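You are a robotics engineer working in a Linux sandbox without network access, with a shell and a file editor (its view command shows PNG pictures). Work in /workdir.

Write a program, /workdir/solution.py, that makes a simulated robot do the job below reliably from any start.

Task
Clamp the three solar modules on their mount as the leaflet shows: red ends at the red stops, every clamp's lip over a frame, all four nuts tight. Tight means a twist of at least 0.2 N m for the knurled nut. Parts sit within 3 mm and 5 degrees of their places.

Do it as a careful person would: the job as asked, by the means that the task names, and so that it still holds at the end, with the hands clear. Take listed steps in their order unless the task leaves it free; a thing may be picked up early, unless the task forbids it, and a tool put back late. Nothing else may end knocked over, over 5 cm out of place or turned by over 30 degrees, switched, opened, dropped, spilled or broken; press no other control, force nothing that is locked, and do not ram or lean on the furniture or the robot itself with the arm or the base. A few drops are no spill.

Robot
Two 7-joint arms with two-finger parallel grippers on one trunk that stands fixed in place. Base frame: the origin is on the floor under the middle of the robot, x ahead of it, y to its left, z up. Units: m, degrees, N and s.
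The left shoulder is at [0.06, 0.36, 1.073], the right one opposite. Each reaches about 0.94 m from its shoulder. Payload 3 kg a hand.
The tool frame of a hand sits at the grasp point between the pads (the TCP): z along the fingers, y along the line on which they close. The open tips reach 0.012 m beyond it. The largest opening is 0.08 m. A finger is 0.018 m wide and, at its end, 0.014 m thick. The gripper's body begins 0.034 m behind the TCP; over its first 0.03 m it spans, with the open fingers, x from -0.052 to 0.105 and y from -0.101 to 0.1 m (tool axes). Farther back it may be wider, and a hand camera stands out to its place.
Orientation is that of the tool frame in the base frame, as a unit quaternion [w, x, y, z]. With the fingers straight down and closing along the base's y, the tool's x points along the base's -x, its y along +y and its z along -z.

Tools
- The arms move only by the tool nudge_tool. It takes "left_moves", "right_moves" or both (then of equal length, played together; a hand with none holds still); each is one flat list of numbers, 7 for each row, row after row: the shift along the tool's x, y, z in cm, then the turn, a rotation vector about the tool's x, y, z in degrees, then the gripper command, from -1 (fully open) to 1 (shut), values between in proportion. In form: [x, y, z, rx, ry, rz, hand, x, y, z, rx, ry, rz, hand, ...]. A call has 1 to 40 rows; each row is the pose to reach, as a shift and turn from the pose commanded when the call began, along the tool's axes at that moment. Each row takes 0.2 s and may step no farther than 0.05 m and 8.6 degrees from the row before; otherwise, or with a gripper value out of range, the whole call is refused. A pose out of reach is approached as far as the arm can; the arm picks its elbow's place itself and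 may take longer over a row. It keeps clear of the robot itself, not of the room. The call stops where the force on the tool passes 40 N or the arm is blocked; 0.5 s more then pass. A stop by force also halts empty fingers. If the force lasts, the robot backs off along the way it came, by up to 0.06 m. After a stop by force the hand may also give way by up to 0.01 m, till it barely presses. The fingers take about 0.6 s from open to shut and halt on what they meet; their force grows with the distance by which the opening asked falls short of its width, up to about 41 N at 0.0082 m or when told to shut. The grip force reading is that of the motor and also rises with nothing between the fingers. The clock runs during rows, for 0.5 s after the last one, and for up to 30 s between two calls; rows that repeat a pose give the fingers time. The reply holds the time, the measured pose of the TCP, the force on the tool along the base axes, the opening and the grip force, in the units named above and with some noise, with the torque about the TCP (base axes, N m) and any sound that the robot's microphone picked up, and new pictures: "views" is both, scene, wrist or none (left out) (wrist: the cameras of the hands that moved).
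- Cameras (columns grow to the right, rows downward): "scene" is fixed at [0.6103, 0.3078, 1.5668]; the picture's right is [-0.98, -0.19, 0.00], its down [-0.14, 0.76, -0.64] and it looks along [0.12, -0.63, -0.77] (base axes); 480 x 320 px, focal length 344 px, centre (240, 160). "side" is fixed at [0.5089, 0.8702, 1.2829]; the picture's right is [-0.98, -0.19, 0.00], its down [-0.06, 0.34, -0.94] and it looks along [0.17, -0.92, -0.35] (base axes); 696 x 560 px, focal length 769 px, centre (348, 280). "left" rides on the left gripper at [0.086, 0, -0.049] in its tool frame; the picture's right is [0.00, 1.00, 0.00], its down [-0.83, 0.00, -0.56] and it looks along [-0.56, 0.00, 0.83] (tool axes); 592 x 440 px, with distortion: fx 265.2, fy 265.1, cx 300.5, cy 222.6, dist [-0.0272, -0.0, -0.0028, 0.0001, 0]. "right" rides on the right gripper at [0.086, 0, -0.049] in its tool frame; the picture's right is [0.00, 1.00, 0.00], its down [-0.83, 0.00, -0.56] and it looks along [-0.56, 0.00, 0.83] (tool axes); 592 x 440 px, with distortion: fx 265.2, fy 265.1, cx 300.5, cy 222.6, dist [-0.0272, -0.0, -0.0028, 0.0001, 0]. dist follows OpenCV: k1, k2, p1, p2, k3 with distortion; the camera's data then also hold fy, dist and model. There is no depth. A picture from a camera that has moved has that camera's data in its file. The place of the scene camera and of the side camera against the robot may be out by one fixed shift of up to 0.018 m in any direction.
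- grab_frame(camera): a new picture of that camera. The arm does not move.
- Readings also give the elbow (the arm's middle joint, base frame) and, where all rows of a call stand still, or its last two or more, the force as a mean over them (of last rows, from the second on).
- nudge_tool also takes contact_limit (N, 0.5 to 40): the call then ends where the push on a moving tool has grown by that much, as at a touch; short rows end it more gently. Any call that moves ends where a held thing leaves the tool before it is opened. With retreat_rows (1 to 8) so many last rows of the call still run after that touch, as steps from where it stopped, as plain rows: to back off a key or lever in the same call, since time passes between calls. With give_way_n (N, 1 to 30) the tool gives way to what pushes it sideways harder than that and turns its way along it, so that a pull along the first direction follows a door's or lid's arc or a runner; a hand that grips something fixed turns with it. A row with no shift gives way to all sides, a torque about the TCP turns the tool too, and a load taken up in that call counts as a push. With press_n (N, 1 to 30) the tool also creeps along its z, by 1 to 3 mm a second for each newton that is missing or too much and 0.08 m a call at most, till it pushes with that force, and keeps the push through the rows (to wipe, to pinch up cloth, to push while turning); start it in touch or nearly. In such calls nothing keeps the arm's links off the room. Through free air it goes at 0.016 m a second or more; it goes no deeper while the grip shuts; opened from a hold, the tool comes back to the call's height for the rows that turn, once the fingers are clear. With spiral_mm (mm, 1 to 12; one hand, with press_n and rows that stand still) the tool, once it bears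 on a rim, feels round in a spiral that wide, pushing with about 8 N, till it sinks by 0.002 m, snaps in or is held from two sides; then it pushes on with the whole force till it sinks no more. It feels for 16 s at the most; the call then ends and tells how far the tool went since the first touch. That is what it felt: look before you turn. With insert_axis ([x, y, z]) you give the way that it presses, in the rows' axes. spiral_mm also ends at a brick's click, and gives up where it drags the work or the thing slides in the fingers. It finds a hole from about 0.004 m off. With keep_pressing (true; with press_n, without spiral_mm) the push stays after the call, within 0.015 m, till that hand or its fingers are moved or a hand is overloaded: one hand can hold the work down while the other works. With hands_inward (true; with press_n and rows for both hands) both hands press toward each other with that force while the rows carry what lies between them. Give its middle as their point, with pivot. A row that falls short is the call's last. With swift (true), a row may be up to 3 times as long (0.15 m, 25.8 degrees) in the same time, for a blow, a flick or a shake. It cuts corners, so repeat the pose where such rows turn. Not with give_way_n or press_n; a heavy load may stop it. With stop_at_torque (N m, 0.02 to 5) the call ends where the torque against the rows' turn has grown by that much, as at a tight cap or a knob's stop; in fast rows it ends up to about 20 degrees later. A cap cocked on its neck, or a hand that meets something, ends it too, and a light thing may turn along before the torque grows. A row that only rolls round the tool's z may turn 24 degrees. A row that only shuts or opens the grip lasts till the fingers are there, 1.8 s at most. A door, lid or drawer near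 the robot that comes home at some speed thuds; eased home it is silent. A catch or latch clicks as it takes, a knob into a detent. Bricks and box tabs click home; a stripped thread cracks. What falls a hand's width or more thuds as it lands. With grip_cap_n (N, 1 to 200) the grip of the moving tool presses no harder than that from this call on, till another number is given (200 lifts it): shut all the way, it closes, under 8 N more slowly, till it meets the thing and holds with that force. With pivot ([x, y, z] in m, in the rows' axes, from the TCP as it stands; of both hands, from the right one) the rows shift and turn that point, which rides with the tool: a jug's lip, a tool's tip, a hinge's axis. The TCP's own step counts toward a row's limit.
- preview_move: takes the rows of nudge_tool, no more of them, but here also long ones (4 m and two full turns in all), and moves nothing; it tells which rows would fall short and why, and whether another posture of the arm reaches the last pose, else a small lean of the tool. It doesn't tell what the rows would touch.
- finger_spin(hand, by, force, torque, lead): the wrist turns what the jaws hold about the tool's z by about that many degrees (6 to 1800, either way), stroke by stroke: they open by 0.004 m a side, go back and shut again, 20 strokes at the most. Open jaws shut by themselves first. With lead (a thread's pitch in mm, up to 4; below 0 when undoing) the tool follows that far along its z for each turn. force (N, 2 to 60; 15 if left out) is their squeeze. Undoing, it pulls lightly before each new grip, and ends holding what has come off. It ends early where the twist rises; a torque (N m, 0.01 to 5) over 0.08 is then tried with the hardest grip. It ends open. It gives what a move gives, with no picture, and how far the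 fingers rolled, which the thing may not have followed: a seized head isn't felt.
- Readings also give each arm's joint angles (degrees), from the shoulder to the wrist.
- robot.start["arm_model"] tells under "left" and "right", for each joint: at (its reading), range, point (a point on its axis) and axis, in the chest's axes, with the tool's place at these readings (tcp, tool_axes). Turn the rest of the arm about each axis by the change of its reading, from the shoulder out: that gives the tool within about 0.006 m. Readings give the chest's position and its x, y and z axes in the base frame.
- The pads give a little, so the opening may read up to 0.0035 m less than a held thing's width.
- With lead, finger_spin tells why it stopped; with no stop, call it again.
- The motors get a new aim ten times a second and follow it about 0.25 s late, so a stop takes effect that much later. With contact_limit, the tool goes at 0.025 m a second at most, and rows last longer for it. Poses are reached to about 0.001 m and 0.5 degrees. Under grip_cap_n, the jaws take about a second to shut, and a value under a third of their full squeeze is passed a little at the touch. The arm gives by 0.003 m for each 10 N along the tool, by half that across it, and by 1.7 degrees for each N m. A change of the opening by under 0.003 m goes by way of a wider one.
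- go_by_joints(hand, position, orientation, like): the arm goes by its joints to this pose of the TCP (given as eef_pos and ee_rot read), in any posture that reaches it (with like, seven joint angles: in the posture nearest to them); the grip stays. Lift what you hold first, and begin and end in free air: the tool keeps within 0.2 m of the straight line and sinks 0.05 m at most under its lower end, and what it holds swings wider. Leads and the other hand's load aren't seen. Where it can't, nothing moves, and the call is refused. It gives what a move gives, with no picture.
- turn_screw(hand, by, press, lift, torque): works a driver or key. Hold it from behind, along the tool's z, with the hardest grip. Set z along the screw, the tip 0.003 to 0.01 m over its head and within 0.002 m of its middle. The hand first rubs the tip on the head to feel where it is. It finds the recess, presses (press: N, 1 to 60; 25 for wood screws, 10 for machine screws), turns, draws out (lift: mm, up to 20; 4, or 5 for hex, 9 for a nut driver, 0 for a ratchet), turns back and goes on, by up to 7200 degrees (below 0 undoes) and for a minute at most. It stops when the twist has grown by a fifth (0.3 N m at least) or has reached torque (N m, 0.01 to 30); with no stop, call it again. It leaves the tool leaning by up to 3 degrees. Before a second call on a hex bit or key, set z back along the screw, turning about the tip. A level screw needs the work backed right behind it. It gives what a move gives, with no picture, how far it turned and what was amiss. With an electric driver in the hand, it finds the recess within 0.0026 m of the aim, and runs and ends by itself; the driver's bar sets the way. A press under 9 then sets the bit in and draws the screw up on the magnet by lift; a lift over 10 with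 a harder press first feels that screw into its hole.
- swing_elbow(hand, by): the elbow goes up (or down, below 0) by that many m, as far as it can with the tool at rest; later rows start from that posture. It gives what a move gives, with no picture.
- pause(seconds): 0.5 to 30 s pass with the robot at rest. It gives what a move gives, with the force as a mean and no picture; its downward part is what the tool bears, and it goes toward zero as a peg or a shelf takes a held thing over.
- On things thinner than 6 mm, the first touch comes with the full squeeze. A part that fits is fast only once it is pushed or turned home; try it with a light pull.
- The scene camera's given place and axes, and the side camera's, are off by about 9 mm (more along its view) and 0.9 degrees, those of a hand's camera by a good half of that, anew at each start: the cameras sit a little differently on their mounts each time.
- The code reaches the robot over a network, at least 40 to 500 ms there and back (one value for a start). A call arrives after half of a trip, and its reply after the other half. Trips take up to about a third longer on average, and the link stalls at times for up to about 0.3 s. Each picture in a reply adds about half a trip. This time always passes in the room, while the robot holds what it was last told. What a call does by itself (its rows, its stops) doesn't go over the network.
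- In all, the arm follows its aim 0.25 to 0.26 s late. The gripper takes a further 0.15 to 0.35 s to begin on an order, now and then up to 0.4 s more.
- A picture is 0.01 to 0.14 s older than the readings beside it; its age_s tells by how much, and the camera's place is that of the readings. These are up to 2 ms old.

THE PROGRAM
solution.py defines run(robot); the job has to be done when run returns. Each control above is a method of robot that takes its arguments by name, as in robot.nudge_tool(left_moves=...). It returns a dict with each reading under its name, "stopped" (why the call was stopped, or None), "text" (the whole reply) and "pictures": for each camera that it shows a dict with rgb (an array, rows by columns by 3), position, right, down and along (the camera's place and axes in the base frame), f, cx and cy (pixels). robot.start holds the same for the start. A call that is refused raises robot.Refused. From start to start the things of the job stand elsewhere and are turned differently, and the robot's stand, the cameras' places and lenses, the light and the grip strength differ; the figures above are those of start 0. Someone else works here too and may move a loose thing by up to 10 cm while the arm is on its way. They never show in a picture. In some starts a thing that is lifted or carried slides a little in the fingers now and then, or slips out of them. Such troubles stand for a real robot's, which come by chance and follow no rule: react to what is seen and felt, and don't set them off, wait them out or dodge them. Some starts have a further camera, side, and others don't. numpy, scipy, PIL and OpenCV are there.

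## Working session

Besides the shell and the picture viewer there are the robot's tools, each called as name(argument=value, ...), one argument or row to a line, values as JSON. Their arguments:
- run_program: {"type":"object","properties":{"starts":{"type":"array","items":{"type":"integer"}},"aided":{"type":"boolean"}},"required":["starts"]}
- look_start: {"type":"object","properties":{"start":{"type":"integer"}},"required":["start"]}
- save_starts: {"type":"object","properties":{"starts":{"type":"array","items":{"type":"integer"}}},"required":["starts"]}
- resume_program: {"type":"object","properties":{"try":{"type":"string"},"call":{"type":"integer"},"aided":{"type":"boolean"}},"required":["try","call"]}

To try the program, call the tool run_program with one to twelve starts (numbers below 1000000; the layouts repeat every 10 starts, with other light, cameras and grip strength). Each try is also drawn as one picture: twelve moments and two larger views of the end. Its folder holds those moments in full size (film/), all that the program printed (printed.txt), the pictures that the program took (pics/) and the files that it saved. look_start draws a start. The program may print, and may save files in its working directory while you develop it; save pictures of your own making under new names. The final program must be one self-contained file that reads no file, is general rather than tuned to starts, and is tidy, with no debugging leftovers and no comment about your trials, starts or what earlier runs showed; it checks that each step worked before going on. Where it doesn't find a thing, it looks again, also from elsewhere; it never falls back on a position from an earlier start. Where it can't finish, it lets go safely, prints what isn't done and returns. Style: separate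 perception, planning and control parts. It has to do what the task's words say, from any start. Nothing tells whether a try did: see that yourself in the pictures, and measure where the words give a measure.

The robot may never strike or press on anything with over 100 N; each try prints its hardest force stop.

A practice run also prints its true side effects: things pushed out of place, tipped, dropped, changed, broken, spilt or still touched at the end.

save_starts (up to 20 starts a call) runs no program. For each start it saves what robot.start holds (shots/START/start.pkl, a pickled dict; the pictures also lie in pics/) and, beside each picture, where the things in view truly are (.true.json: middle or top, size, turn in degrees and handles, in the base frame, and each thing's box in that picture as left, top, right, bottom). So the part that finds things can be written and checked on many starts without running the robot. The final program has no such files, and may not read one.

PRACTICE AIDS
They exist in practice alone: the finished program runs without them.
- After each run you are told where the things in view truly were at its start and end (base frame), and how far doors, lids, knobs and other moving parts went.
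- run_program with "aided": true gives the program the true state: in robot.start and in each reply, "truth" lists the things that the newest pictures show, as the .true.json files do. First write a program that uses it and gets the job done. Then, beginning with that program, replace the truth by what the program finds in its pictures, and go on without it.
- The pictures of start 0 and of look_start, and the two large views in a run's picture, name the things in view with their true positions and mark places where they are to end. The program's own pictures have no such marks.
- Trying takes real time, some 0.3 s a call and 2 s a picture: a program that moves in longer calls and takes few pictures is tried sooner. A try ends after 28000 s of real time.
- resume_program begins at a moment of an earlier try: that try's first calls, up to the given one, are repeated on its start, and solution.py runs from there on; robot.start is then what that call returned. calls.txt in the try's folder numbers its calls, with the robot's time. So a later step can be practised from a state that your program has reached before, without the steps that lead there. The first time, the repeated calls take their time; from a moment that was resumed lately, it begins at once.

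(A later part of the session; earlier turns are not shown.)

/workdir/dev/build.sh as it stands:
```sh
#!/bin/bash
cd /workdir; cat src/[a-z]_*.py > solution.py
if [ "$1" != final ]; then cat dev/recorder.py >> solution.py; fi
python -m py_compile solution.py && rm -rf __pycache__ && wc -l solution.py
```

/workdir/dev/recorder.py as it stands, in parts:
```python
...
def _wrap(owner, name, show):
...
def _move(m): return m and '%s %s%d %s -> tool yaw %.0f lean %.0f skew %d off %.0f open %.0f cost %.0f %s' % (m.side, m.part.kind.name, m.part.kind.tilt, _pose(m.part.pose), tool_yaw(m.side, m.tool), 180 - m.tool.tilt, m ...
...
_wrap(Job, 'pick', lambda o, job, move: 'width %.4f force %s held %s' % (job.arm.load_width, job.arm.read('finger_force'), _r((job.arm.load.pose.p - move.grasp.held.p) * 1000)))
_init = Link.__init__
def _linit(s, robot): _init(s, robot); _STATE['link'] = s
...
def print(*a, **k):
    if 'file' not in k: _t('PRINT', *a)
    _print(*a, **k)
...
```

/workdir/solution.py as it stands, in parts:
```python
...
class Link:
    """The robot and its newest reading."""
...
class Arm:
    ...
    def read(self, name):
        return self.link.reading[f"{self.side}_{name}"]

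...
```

run_program(
  starts=[136,137,138,139,140,141,142,143,144,145,146,147],
)

```text
start 136: the program ran to its end; ended at 1017 s after 425 calls; force stops 0; side effects: none; picture: runs/028_start136/film.png
truly, at the start (base frame, m): solar module middle [0.826, 0.043, 0.747], turned 116.0 degrees; solar module middle [0.906, -0.463, 0.747], turned -90.0 degrees; solar module middle [0.731, -0.551, 0.747], turned 111.0 degrees; end clamp middle [0.563, 0.06, 0.749], turned 54.0 degrees; mid clamp middle [0.601, -0.103, 0.747], turned 30.0 degrees; mid clamp middle [0.59, -0.027, 0.747], turned -157.0 degrees; end clamp middle [0.557, -0.195, 0.749], turned 77.0 degrees; knurled nut middle [0.756, -0.145, 0.748], turned 91.0 degrees; knurled nut middle [0.751, -0.319, 0.748], turned 85.0 degrees; knurled nut middle [0.611, -0.336, 0.748], turned -164.0 degrees; knurled nut middle [0.668, -0.449, 0.748], turned 67.0 degrees
truly, at the end (base frame, m): solar module middle [0.791, -0.155, 0.777], turned -90.0 degrees; solar module middle [0.79, -0.305, 0.777], turned -90.0 degrees; solar module middle [0.79, -0.231, 0.777], turned 90.0 degrees; end clamp middle [0.791, -0.12, 0.779], turned -90.0 degrees; mid clamp middle [0.79, -0.193, 0.78], turned 91.0 degrees; mid clamp middle [0.79, -0.268, 0.78], turned -91.0 degrees; end clamp middle [0.791, -0.339, 0.779], turned 90.0 degrees; knurled nut middle [0.79, -0.342, 0.796], turned -75.0 degrees; knurled nut middle [0.79, -0.118, 0.796], turned 51.0 degrees; knurled nut middle [0.79, -0.193, 0.796], turned 76.0 degrees; knurled nut middle [0.79, -0.267, 0.796], turned 75.0 degrees
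Setback: the solar module slipped out of the fingers.
Setback: the hand can't bring the solar module to its place as it is held.
Done: all parts sit, all nuts are tight.

start 137: the program ran to its end; ended at 1004 s after 358 calls; force stops 0; side effects: none; picture: runs/028_start137/film.png
truly, at the start (base frame, m): solar module middle [0.751, 0.014, 0.747], turned -133.0 degrees; solar module middle [0.703, -0.443, 0.747], turned -88.0 degrees; solar module middle [0.688, -0.588, 0.747], turned -140.0 degrees; end clamp middle [0.631, -0.041, 0.749], turned -40.0 degrees; mid clamp middle [0.545, -0.073, 0.747], turned 5.0 degrees; mid clamp middle [0.654, -0.157, 0.747], turned -83.0 degrees; end clamp middle [0.644, -0.226, 0.749], turned 41.0 degrees; knurled nut middle [0.573, -0.253, 0.748], turned 58.0 degrees; knurled nut middle [0.614, -0.35, 0.748], turned -73.0 degrees; knurled nut middle [0.632, -0.283, 0.748], turned 93.0 degrees; knurled nut middle [0.593, -0.427, 0.748], turned -171.0 degrees
truly, at the end (base frame, m): solar module middle [0.789, -0.305, 0.777], turned -90.0 degrees; solar module middle [0.791, -0.231, 0.777], turned 90.0 degrees; solar module middle [0.79, -0.155, 0.777], turned -90.0 degrees; end clamp middle [0.79, -0.122, 0.779], turned -90.0 degrees; mid clamp middle [0.791, -0.268, 0.78], turned 90.0 degrees; mid clamp middle [0.791, -0.192, 0.78], turned -91.0 degrees; end clamp middle [0.79, -0.338, 0.779], turned 90.0 degrees; knurled nut middle [0.79, -0.267, 0.796], turned 58.0 degrees; knurled nut middle [0.79, -0.343, 0.796], turned 179.0 degrees; knurled nut middle [0.79, -0.117, 0.796], turned 42.0 degrees; knurled nut middle [0.79, -0.193, 0.796], turned 27.0 degrees
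Done: all parts sit, all nuts are tight.

start 138: the program ran to its end; ended at 1374 s after 575 calls; force stops 0; side effects: none; picture: runs/028_start138/film.png
truly, at the start (base frame, m): solar module middle [0.863, 0.066, 0.747], turned 35.0 degrees; solar module middle [0.776, -0.393, 0.747], turned -85.0 degrees; solar module middle [0.848, -0.48, 0.747], turned -87.0 degrees; end clamp middle [0.673, 0.13, 0.749], turned -65.0 degrees; mid clamp middle [0.683, 0.005, 0.747], turned 106.0 degrees; mid clamp middle [0.654, -0.111, 0.747], turned 100.0 degrees; end clamp middle [0.58, -0.154, 0.749], turned 156.0 degrees; knurled nut middle [0.645, -0.185, 0.748], turned 148.0 degrees; knurled nut middle [0.755, -0.2, 0.748], turned -135.0 degrees; knurled nut middle [0.684, -0.267, 0.748], turned -118.0 degrees; knurled nut middle [0.632, -0.26, 0.748], turned -4.0 degrees
truly, at the end (base frame, m): solar module middle [0.791, -0.105, 0.777], turned -90.0 degrees; solar module middle [0.79, -0.255, 0.777], turned -90.0 degrees; solar module middle [0.79, -0.18, 0.777], turned 90.0 degrees; end clamp middle [0.79, -0.07, 0.779], turned -90.0 degrees; mid clamp middle [0.791, -0.142, 0.78], turned 90.0 degrees; mid clamp middle [0.79, -0.218, 0.78], turned 90.0 degrees; end clamp middle [0.791, -0.288, 0.779], turned 90.0 degrees; knurled nut middle [0.79, -0.293, 0.796], turned 113.0 degrees; knurled nut middle [0.79, -0.143, 0.796], turned 113.0 degrees; knurled nut middle [0.79, -0.068, 0.796], turned -142.0 degrees; knurled nut middle [0.79, -0.217, 0.796], turned -40.0 degrees
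Setback: the solar module slipped out of the fingers.
Setback: the solar module slipped out of the fingers.
Setback: the mid clamp slipped out of the fingers.
Setback: the end clamp slipped out of the fingers.
Done: all parts sit, all nuts are tight.

start 139: the program ran to its end; ended at 896 s after 351 calls; force stops 0; side effects: none; picture: runs/028_start139/film.png
truly, at the start (base frame, m): solar module middle [0.832, 0.049, 0.747], turned -96.0 degrees; solar module middle [0.802, -0.462, 0.747], turned -71.0 degrees; solar module middle [0.655, -0.596, 0.747], turned 158.0 degrees; end clamp middle [0.6, 0.077, 0.749], turned -152.0 degrees; mid clamp middle [0.67, -0.04, 0.747], turned 17.0 degrees; mid clamp middle [0.868, -0.032, 0.747], turned -13.0 degrees; end clamp middle [0.653, -0.106, 0.749], turned 80.0 degrees; knurled nut middle [0.646, -0.176, 0.748], turned 126.0 degrees; knurled nut middle [0.619, -0.265, 0.748], turned 56.0 degrees; knurled nut middle [0.669, -0.418, 0.748], turned -92.0 degrees; knurled nut middle [0.552, -0.358, 0.748], turned -93.0 degrees
truly, at the end (base frame, m): solar module middle [0.79, -0.23, 0.777], turned 90.0 degrees; solar module middle [0.79, -0.305, 0.777], turned -90.0 degrees; solar module middle [0.79, -0.155, 0.777], turned -90.0 degrees; end clamp middle [0.791, -0.121, 0.779], turned -90.0 degrees; mid clamp middle [0.79, -0.192, 0.78], turned 91.0 degrees; mid clamp middle [0.79, -0.268, 0.78], turned 91.0 degrees; end clamp middle [0.79, -0.339, 0.779], turned 90.0 degrees; knurled nut middle [0.79, -0.118, 0.796], turned -34.0 degrees; knurled nut middle [0.79, -0.343, 0.796], turned -6.0 degrees; knurled nut middle [0.79, -0.267, 0.796], turned -80.0 degrees; knurled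 nut middle [0.79, -0.193, 0.796], turned 132.0 degrees
Done: all parts sit, all nuts are tight.

start 140: the program ran to its end; ended at 885 s after 361 calls; force stops 0; side effects: none; picture: runs/028_start140/film.png
truly, at the start (base frame, m): solar module middle [0.726, 0.013, 0.747], turned 99.0 degrees; solar module middle [0.845, -0.468, 0.747], turned -91.0 degrees; solar module middle [0.724, -0.609, 0.747], turned -108.0 degrees; end clamp middle [0.557, -0.025, 0.749], turned 45.0 degrees; mid clamp middle [0.577, -0.217, 0.747], turned -155.0 degrees; mid clamp middle [0.667, -0.156, 0.747], turned -158.0 degrees; end clamp middle [0.636, -0.306, 0.749], turned 123.0 degrees; knurled nut middle [0.641, -0.22, 0.748], turned 105.0 degrees; knurled nut middle [0.664, -0.444, 0.748], turned 22.0 degrees; knurled nut middle [0.754, -0.301, 0.748], turned 36.0 degrees; knurled nut middle [0.556, -0.475, 0.748], turned -130.0 degrees
truly, at the end (base frame, m): solar module middle [0.791, -0.305, 0.777], turned -91.0 degrees; solar module middle [0.791, -0.231, 0.777], turned 90.0 degrees; solar module middle [0.79, -0.154, 0.777], turned -90.0 degrees; end clamp middle [0.791, -0.339, 0.779], turned 90.0 degrees; mid clamp middle [0.79, -0.268, 0.78], turned -90.0 degrees; mid clamp middle [0.791, -0.193, 0.78], turned -89.0 degrees; end clamp middle [0.79, -0.12, 0.779], turned -90.0 degrees; knurled nut middle [0.79, -0.118, 0.796], turned 72.0 degrees; knurled nut middle [0.79, -0.193, 0.796], turned -103.0 degrees; knurled nut middle [0.79, -0.343, 0.796], turned -50.0 degrees; knurled nut middle [0.79, -0.267, 0.796], turned -120.0 degrees
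Done: all parts sit, all nuts are tight.

start 141: the program ran to its end; ended at 881 s after 374 calls; force stops 0; side effects: none; picture: runs/028_start141/film.png
truly, at the start (base frame, m): solar module middle [0.818, -0.027, 0.747], turned 83.0 degrees; solar module middle [0.712, -0.447, 0.747], turned -91.0 degrees; solar module middle [0.75, -0.585, 0.747], turned -29.0 degrees; end clamp middle [0.866, 0.063, 0.749], turned 44.0 degrees; mid clamp middle [0.639, -0.12, 0.747], turned 79.0 degrees; mid clamp middle [0.561, -0.015, 0.747], turned -179.0 degrees; end clamp middle [0.561, -0.284, 0.749], turned -124.0 degrees; knurled nut middle [0.674, -0.248, 0.748], turned -12.0 degrees; knurled nut middle [0.625, -0.325, 0.748], turned 16.0 degrees; knurled nut middle [0.608, -0.439, 0.748], turned 51.0 degrees; knurled nut middle [0.577, -0.509, 0.748], turned 42.0 degrees
truly, at the end (base frame, m): solar module middle [0.79, -0.155, 0.777], turned -90.0 degrees; solar module middle [0.789, -0.23, 0.777], turned 90.0 degrees; solar module middle [0.789, -0.305, 0.777], turned -90.0 degrees; end clamp middle [0.789, -0.122, 0.779], turned -90.0 degrees; mid clamp middle [0.79, -0.193, 0.78], turned 89.0 degrees; mid clamp middle [0.79, -0.267, 0.78], turned -90.0 degrees; end clamp middle [0.79, -0.338, 0.779], turned 90.0 degrees; knurled nut middle [0.79, -0.117, 0.796], turned -29.0 degrees; knurled nut middle [0.79, -0.343, 0.796], turned -70.0 degrees; knurled nut middle [0.79, -0.267, 0.796], turned 51.0 degrees; knurled nut middle [0.79, -0.193, 0.796], turned -99.0 degrees
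Done: all parts sit, all nuts are tight.

start 142: the program ran to its end; ended at 878 s after 344 calls; force stops 0; side effects: none; picture: runs/028_start142/film.png
truly, at the start (base frame, m): solar module middle [0.687, 0.008, 0.747], turned -97.0 degrees; solar module middle [0.795, -0.429, 0.747], turned 105.0 degrees; solar module middle [0.75, -0.579, 0.747], turned -18.0 degrees; end clamp middle [0.567, 0.08, 0.749], turned 135.0 degrees; mid clamp middle [0.609, -0.08, 0.747], turned -45.0 degrees; mid clamp middle [0.602, -0.203, 0.747], turned -19.0 degrees; end clamp middle [0.691, -0.214, 0.749], turned 2.0 degrees; knurled nut middle [0.696, -0.271, 0.748], turned -2.0 degrees; knurled nut middle [0.625, -0.295, 0.748], turned -111.0 degrees; knurled nut middle [0.612, -0.379, 0.748], turned 51.0 degrees; knurled nut middle [0.671, -0.464, 0.748], turned -131.0 degrees
truly, at the end (base frame, m): solar module middle [0.79, -0.231, 0.777], turned 90.0 degrees; solar module middle [0.79, -0.155, 0.777], turned -90.0 degrees; solar module middle [0.79, -0.305, 0.777], turned -90.0 degrees; end clamp middle [0.791, -0.12, 0.779], turned -90.0 degrees; mid clamp middle [0.789, -0.268, 0.78], turned 91.0 degrees; mid clamp middle [0.791, -0.193, 0.78], turned -89.0 degrees; end clamp middle [0.79, -0.339, 0.779], turned 90.0 degrees; knurled nut middle [0.79, -0.118, 0.796], turned -23.0 degrees; knurled nut middle [0.79, -0.342, 0.796], turned 171.0 degrees; knurled nut middle [0.79, -0.193, 0.796], turned -68.0 degrees; knurled nut middle [0.79, -0.267, 0.796], turned -129.0 degrees
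Done: all parts sit, all nuts are tight.

start 143: the program ran to its end; ended at 973 s after 373 calls; force stops 0; side effects: none; picture: runs/028_start143/film.png
truly, at the start (base frame, m): solar module middle [0.804, 0.063, 0.747], turned 128.0 degrees; solar module middle [0.828, -0.416, 0.747], turned -65.0 degrees; solar module middle [0.742, -0.538, 0.747], turned -88.0 degrees; end clamp middle [0.623, -0.009, 0.749], turned -154.0 degrees; mid clamp middle [0.599, -0.098, 0.747], turned 115.0 degrees; mid clamp middle [0.685, -0.082, 0.747], turned -73.0 degrees; end clamp middle [0.625, -0.195, 0.749], turned 71.0 degrees; knurled nut middle [0.758, -0.214, 0.748], turned 103.0 degrees; knurled nut middle [0.613, -0.317, 0.748], turned -120.0 degrees; knurled nut middle [0.643, -0.373, 0.748], turned 123.0 degrees; knurled nut middle [0.584, -0.369, 0.748], turned -171.0 degrees
truly, at the end (base frame, m): solar module middle [0.791, -0.104, 0.777], turned -90.0 degrees; solar module middle [0.791, -0.181, 0.777], turned 90.0 degrees; solar module middle [0.791, -0.255, 0.777], turned -90.0 degrees; end clamp middle [0.79, -0.07, 0.779], turned -90.0 degrees; mid clamp middle [0.79, -0.218, 0.78], turned -91.0 degrees; mid clamp middle [0.791, -0.142, 0.78], turned 90.0 degrees; end clamp middle [0.791, -0.29, 0.779], turned 90.0 degrees; knurled nut middle [0.79, -0.068, 0.796], turned 46.0 degrees; knurled nut middle [0.79, -0.217, 0.796], turned -102.0 degrees; knurled nut middle [0.79, -0.143, 0.796], turned -7.0 degrees; knurled nut middle [0.79, -0.292, 0.796], turned 66.0 degrees
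Done: all parts sit, all nuts are tight.

start 144: the program ran to its end; ended at 865 s after 364 calls; force stops 0; side effects: none; picture: runs/028_start144/film.png
truly, at the start (base frame, m): solar module middle [0.837, 0.028, 0.747], turned -160.0 degrees; solar module middle [0.693, -0.477, 0.747], turned 83.0 degrees; solar module middle [0.779, -0.598, 0.747], turned -64.0 degrees; end clamp middle [0.674, -0.015, 0.749], turned -153.0 degrees; mid clamp middle [0.617, 0.048, 0.747], turned 159.0 degrees; mid clamp middle [0.652, -0.152, 0.747], turned 94.0 degrees; end clamp middle [0.676, -0.204, 0.749], turned 87.0 degrees; knurled nut middle [0.644, -0.369, 0.748], turned 162.0 degrees; knurled nut middle [0.605, -0.201, 0.748], turned 166.0 degrees; knurled nut middle [0.572, -0.285, 0.748], turned 161.0 degrees; knurled nut middle [0.577, -0.39, 0.748], turned 49.0 degrees
truly, at the end (base frame, m): solar module middle [0.791, -0.155, 0.777], turned -90.0 degrees; solar module middle [0.789, -0.23, 0.777], turned 90.0 degrees; solar module middle [0.791, -0.305, 0.777], turned -90.0 degrees; end clamp middle [0.791, -0.121, 0.779], turned -90.0 degrees; mid clamp middle [0.791, -0.267, 0.78], turned -90.0 degrees; mid clamp middle [0.791, -0.192, 0.78], turned 90.0 degrees; end clamp middle [0.79, -0.339, 0.779], turned 90.0 degrees; knurled nut middle [0.79, -0.193, 0.796], turned 21.0 degrees; knurled nut middle [0.79, -0.343, 0.796], turned 42.0 degrees; knurled nut middle [0.79, -0.118, 0.796], turned 60.0 degrees; knurled nut middle [0.79, -0.267, 0.796], turned 57.0 degrees
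Done: all parts sit, all nuts are tight.

start 145: the program ran to its end; ended at 1457 s after 546 calls; force stops 0; side effects: none; picture: runs/028_start145/film.png
truly, at the start (base frame, m): solar module middle [0.847, 0.043, 0.747], turned -106.0 degrees; solar module middle [0.795, -0.431, 0.747], turned -106.0 degrees; solar module middle [0.744, -0.568, 0.747], turned 158.0 degrees; end clamp middle [0.624, 0.09, 0.749], turned 140.0 degrees; mid clamp middle [0.587, 0.004, 0.747], turned 146.0 degrees; mid clamp middle [0.691, -0.203, 0.747], turned 18.0 degrees; end clamp middle [0.694, -0.285, 0.749], turned -173.0 degrees; knurled nut middle [0.55, -0.226, 0.748], turned -37.0 degrees; knurled nut middle [0.551, -0.297, 0.748], turned 161.0 degrees; knurled nut middle [0.623, -0.407, 0.748], turned -87.0 degrees; knurled nut middle [0.549, -0.374, 0.748], turned -160.0 degrees
truly, at the end (base frame, m): solar module middle [0.791, -0.155, 0.777], turned -90.0 degrees; solar module middle [0.79, -0.305, 0.777], turned -90.0 degrees; solar module middle [0.79, -0.231, 0.777], turned 90.0 degrees; end clamp middle [0.79, -0.121, 0.779], turned -90.0 degrees; mid clamp middle [0.79, -0.268, 0.78], turned -91.0 degrees; mid clamp middle [0.791, -0.192, 0.78], turned 89.0 degrees; end clamp middle [0.791, -0.339, 0.779], turned 90.0 degrees; knurled nut middle [0.79, -0.193, 0.796], turned 178.0 degrees; knurled nut middle [0.79, -0.343, 0.796], turned 32.0 degrees; knurled nut middle [0.79, -0.267, 0.796], turned -83.0 degrees; knurled nut middle [0.79, -0.118, 0.796], turned -174.0 degrees
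Setback: the fingers met something on their way to the solar module.
Setback: the solar module slipped out of the fingers.
Setback: the mid clamp slipped out of the fingers.
Setback: the knurled nut slipped out of the fingers.
Done: all parts sit, all nuts are tight.

start 146: the program ran to its end; ended at 1078 s after 466 calls; force stops 0; side effects: none; picture: runs/028_start146/film.png
truly, at the start (base frame, m): solar module middle [0.826, 0.043, 0.747], turned 116.0 degrees; solar module middle [0.906, -0.463, 0.747], turned -90.0 degrees; solar module middle [0.731, -0.551, 0.747], turned 111.0 degrees; end clamp middle [0.563, 0.06, 0.749], turned 54.0 degrees; mid clamp middle [0.601, -0.103, 0.747], turned 30.0 degrees; mid clamp middle [0.59, -0.027, 0.747], turned -157.0 degrees; end clamp middle [0.557, -0.195, 0.749], turned 77.0 degrees; knurled nut middle [0.756, -0.145, 0.748], turned 91.0 degrees; knurled nut middle [0.751, -0.319, 0.748], turned 85.0 degrees; knurled nut middle [0.611, -0.336, 0.748], turned -164.0 degrees; knurled nut middle [0.668, -0.449, 0.748], turned 67.0 degrees
truly, at the end (base frame, m): solar module middle [0.791, -0.155, 0.777], turned -90.0 degrees; solar module middle [0.79, -0.305, 0.777], turned -90.0 degrees; solar module middle [0.791, -0.231, 0.777], turned 90.0 degrees; end clamp middle [0.791, -0.122, 0.779], turned -90.0 degrees; mid clamp middle [0.791, -0.193, 0.78], turned 91.0 degrees; mid clamp middle [0.791, -0.268, 0.78], turned -90.0 degrees; end clamp middle [0.79, -0.339, 0.779], turned 90.0 degrees; knurled nut middle [0.79, -0.343, 0.796], turned -73.0 degrees; knurled nut middle [0.79, -0.117, 0.796], turned -84.0 degrees; knurled nut middle [0.79, -0.193, 0.796], turned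 164.0 degrees; knurled nut middle [0.79, -0.267, 0.796], turned 84.0 degrees
Setback: the solar module slipped out of the fingers.
Setback: the solar module slipped out of the fingers.
Setback: the knurled nut slipped out of the fingers.
Setback: the knurled nut slipped out of the fingers.
Done: all parts sit, all nuts are tight.

start 147: the program ran to its end; ended at 921 s after 352 calls; force stops 0; side effects: none; picture: runs/028_start147/film.png
truly, at the start (base frame, m): solar module middle [0.751, 0.014, 0.747], turned -133.0 degrees; solar module middle [0.703, -0.443, 0.747], turned -88.0 degrees; solar module middle [0.688, -0.588, 0.747], turned -140.0 degrees; end clamp middle [0.631, -0.041, 0.749], turned -40.0 degrees; mid clamp middle [0.545, -0.073, 0.747], turned 5.0 degrees; mid clamp middle [0.654, -0.157, 0.747], turned -83.0 degrees; end clamp middle [0.644, -0.226, 0.749], turned 41.0 degrees; knurled nut middle [0.573, -0.253, 0.748], turned 58.0 degrees; knurled nut middle [0.614, -0.35, 0.748], turned -73.0 degrees; knurled nut middle [0.632, -0.283, 0.748], turned 93.0 degrees; knurled nut middle [0.593, -0.427, 0.748], turned -171.0 degrees
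truly, at the end (base frame, m): solar module middle [0.791, -0.305, 0.777], turned -90.0 degrees; solar module middle [0.791, -0.231, 0.777], turned 90.0 degrees; solar module middle [0.79, -0.155, 0.777], turned -90.0 degrees; end clamp middle [0.79, -0.121, 0.779], turned -90.0 degrees; mid clamp middle [0.791, -0.268, 0.78], turned 90.0 degrees; mid clamp middle [0.791, -0.193, 0.78], turned -89.0 degrees; end clamp middle [0.79, -0.339, 0.779], turned 90.0 degrees; knurled nut middle [0.79, -0.193, 0.796], turned -81.0 degrees; knurled nut middle [0.79, -0.342, 0.796], turned 176.0 degrees; knurled nut middle [0.79, -0.118, 0.796], turned 43.0 degrees; knurled nut middle [0.79, -0.267, 0.796], turned -168.0 degrees
Setback: the fingers did not close on the mid clamp.
Done: all parts sit, all nuts are tight.
```

```bash
cd /workdir && ls runs/028_start136 && tail -12 runs/028_start136/calls.txt | cut -c1-260 && grep -n "torque" runs/028_start136/calls.txt | tail -8 | cut -c1-330; python - <<'E'
import glob,cv2,numpy as np
ims=[]
for d in sorted(glob.glob('runs/028_start*')):
    f=sorted(glob.glob(d+'/pics/*_right.png'))[-2]
    im=cv2.imread(f)[::-1,::-1];im=np.ascontiguousarray(im[90:350,60:532]);cv2.putText(im,d[-3:],(5,22),0,0.8,(0,255,255),2);ims.append(im)
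cv2.imwrite('view/ends_028.png',np.vstack([np.hstack(ims[i:i+3]) for i in range(0,12,3)]))
E
```

```text
calls.txt
film
film.png
pics
printed.txt
solution.py
414 987.2 s nudge_tool
415 990.6 s nudge_tool
416 991.5 s nudge_tool
417 995.1 s nudge_tool
418 996.0 s nudge_tool
419 1001.6 s nudge_tool
420 1002.5 s nudge_tool
421 1006.0 s nudge_tool
422 1006.8 s nudge_tool
423 1010.3 s nudge_tool
424 1011.2 s nudge_tool
425 1017.3 s nudge_tool
```

View /workdir/view/ends_028.png

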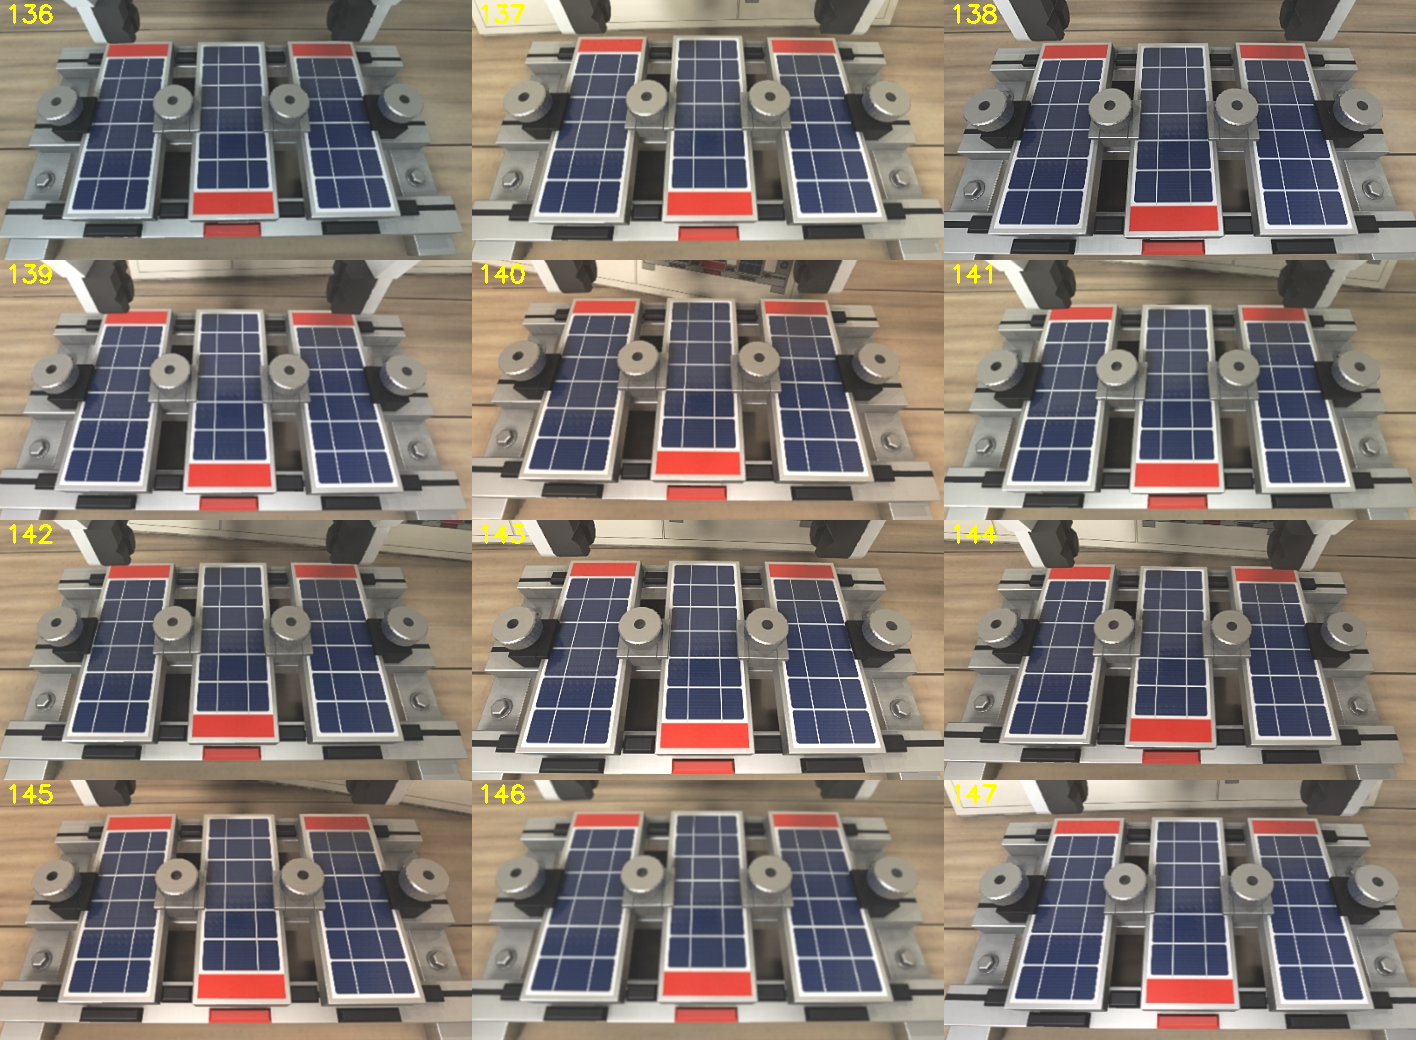

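View /workdir/runs/028_start145/film.png

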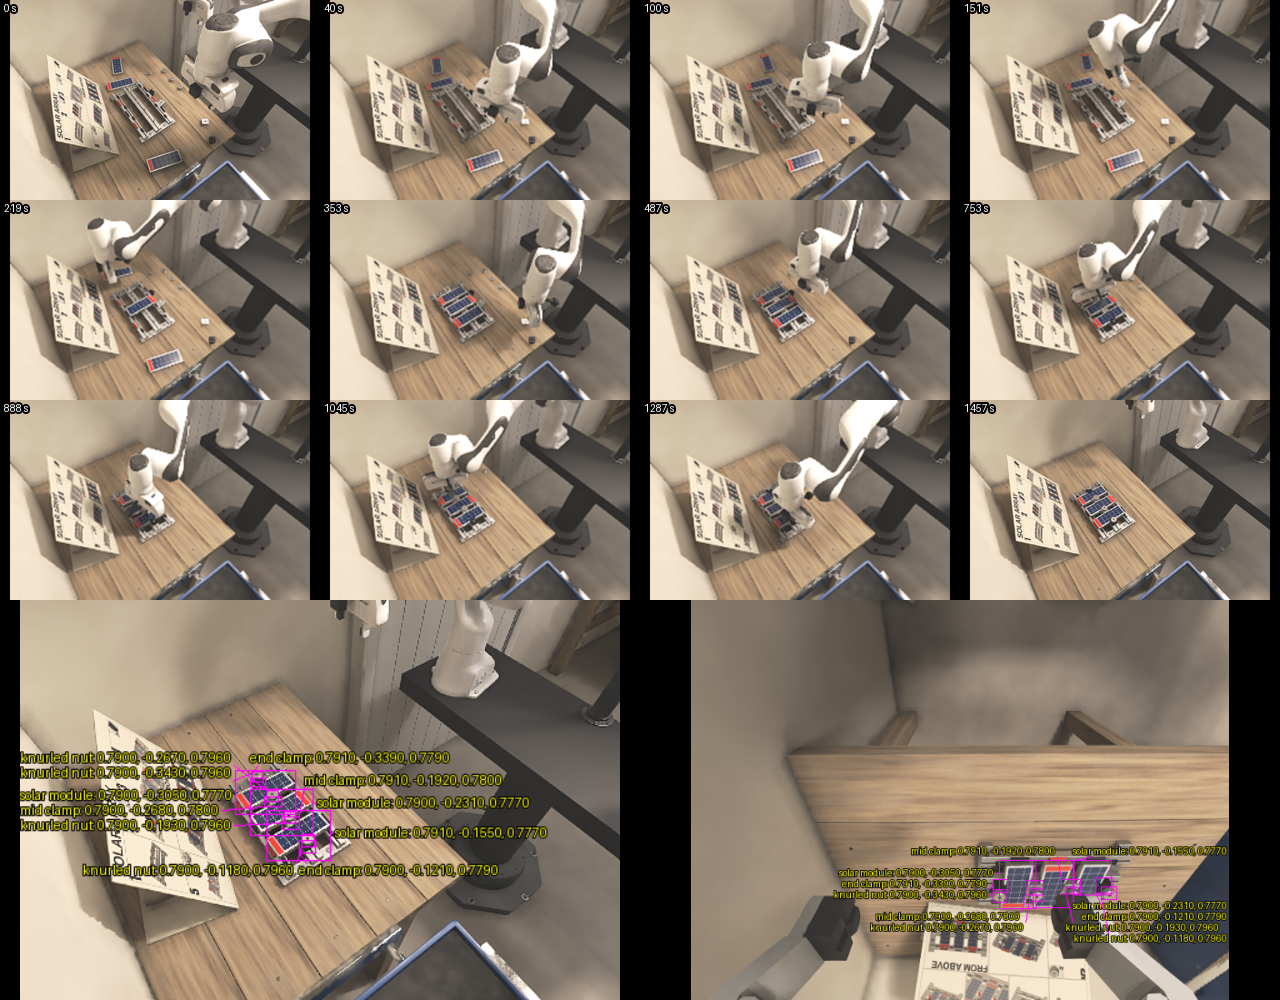

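```bash
cd /workdir && cp solution.py dev/final_028.py && md5sum solution.py runs/028_start136/solution.py && rm -rf src_v4 && cp -r src src_v4 && python - <<'E'
s=open('dev/recorder.py').read()
if "_wrap(Job, 'slide'" not in s:
    s=s.replace("_init = Link.__init__","_wrap(Job, 'slide', lambda o, job, move: print('slid', _move(move)))\n_init = Link.__init__")
    open('dev/recorder.py','w').write(s)
E
dev/build.sh
```

```text
67581a93e4ff6dd67fb3a94fc74d65e9  solution.py
67581a93e4ff6dd67fb3a94fc74d65e9  runs/028_start136/solution.py
2262 solution.py
```

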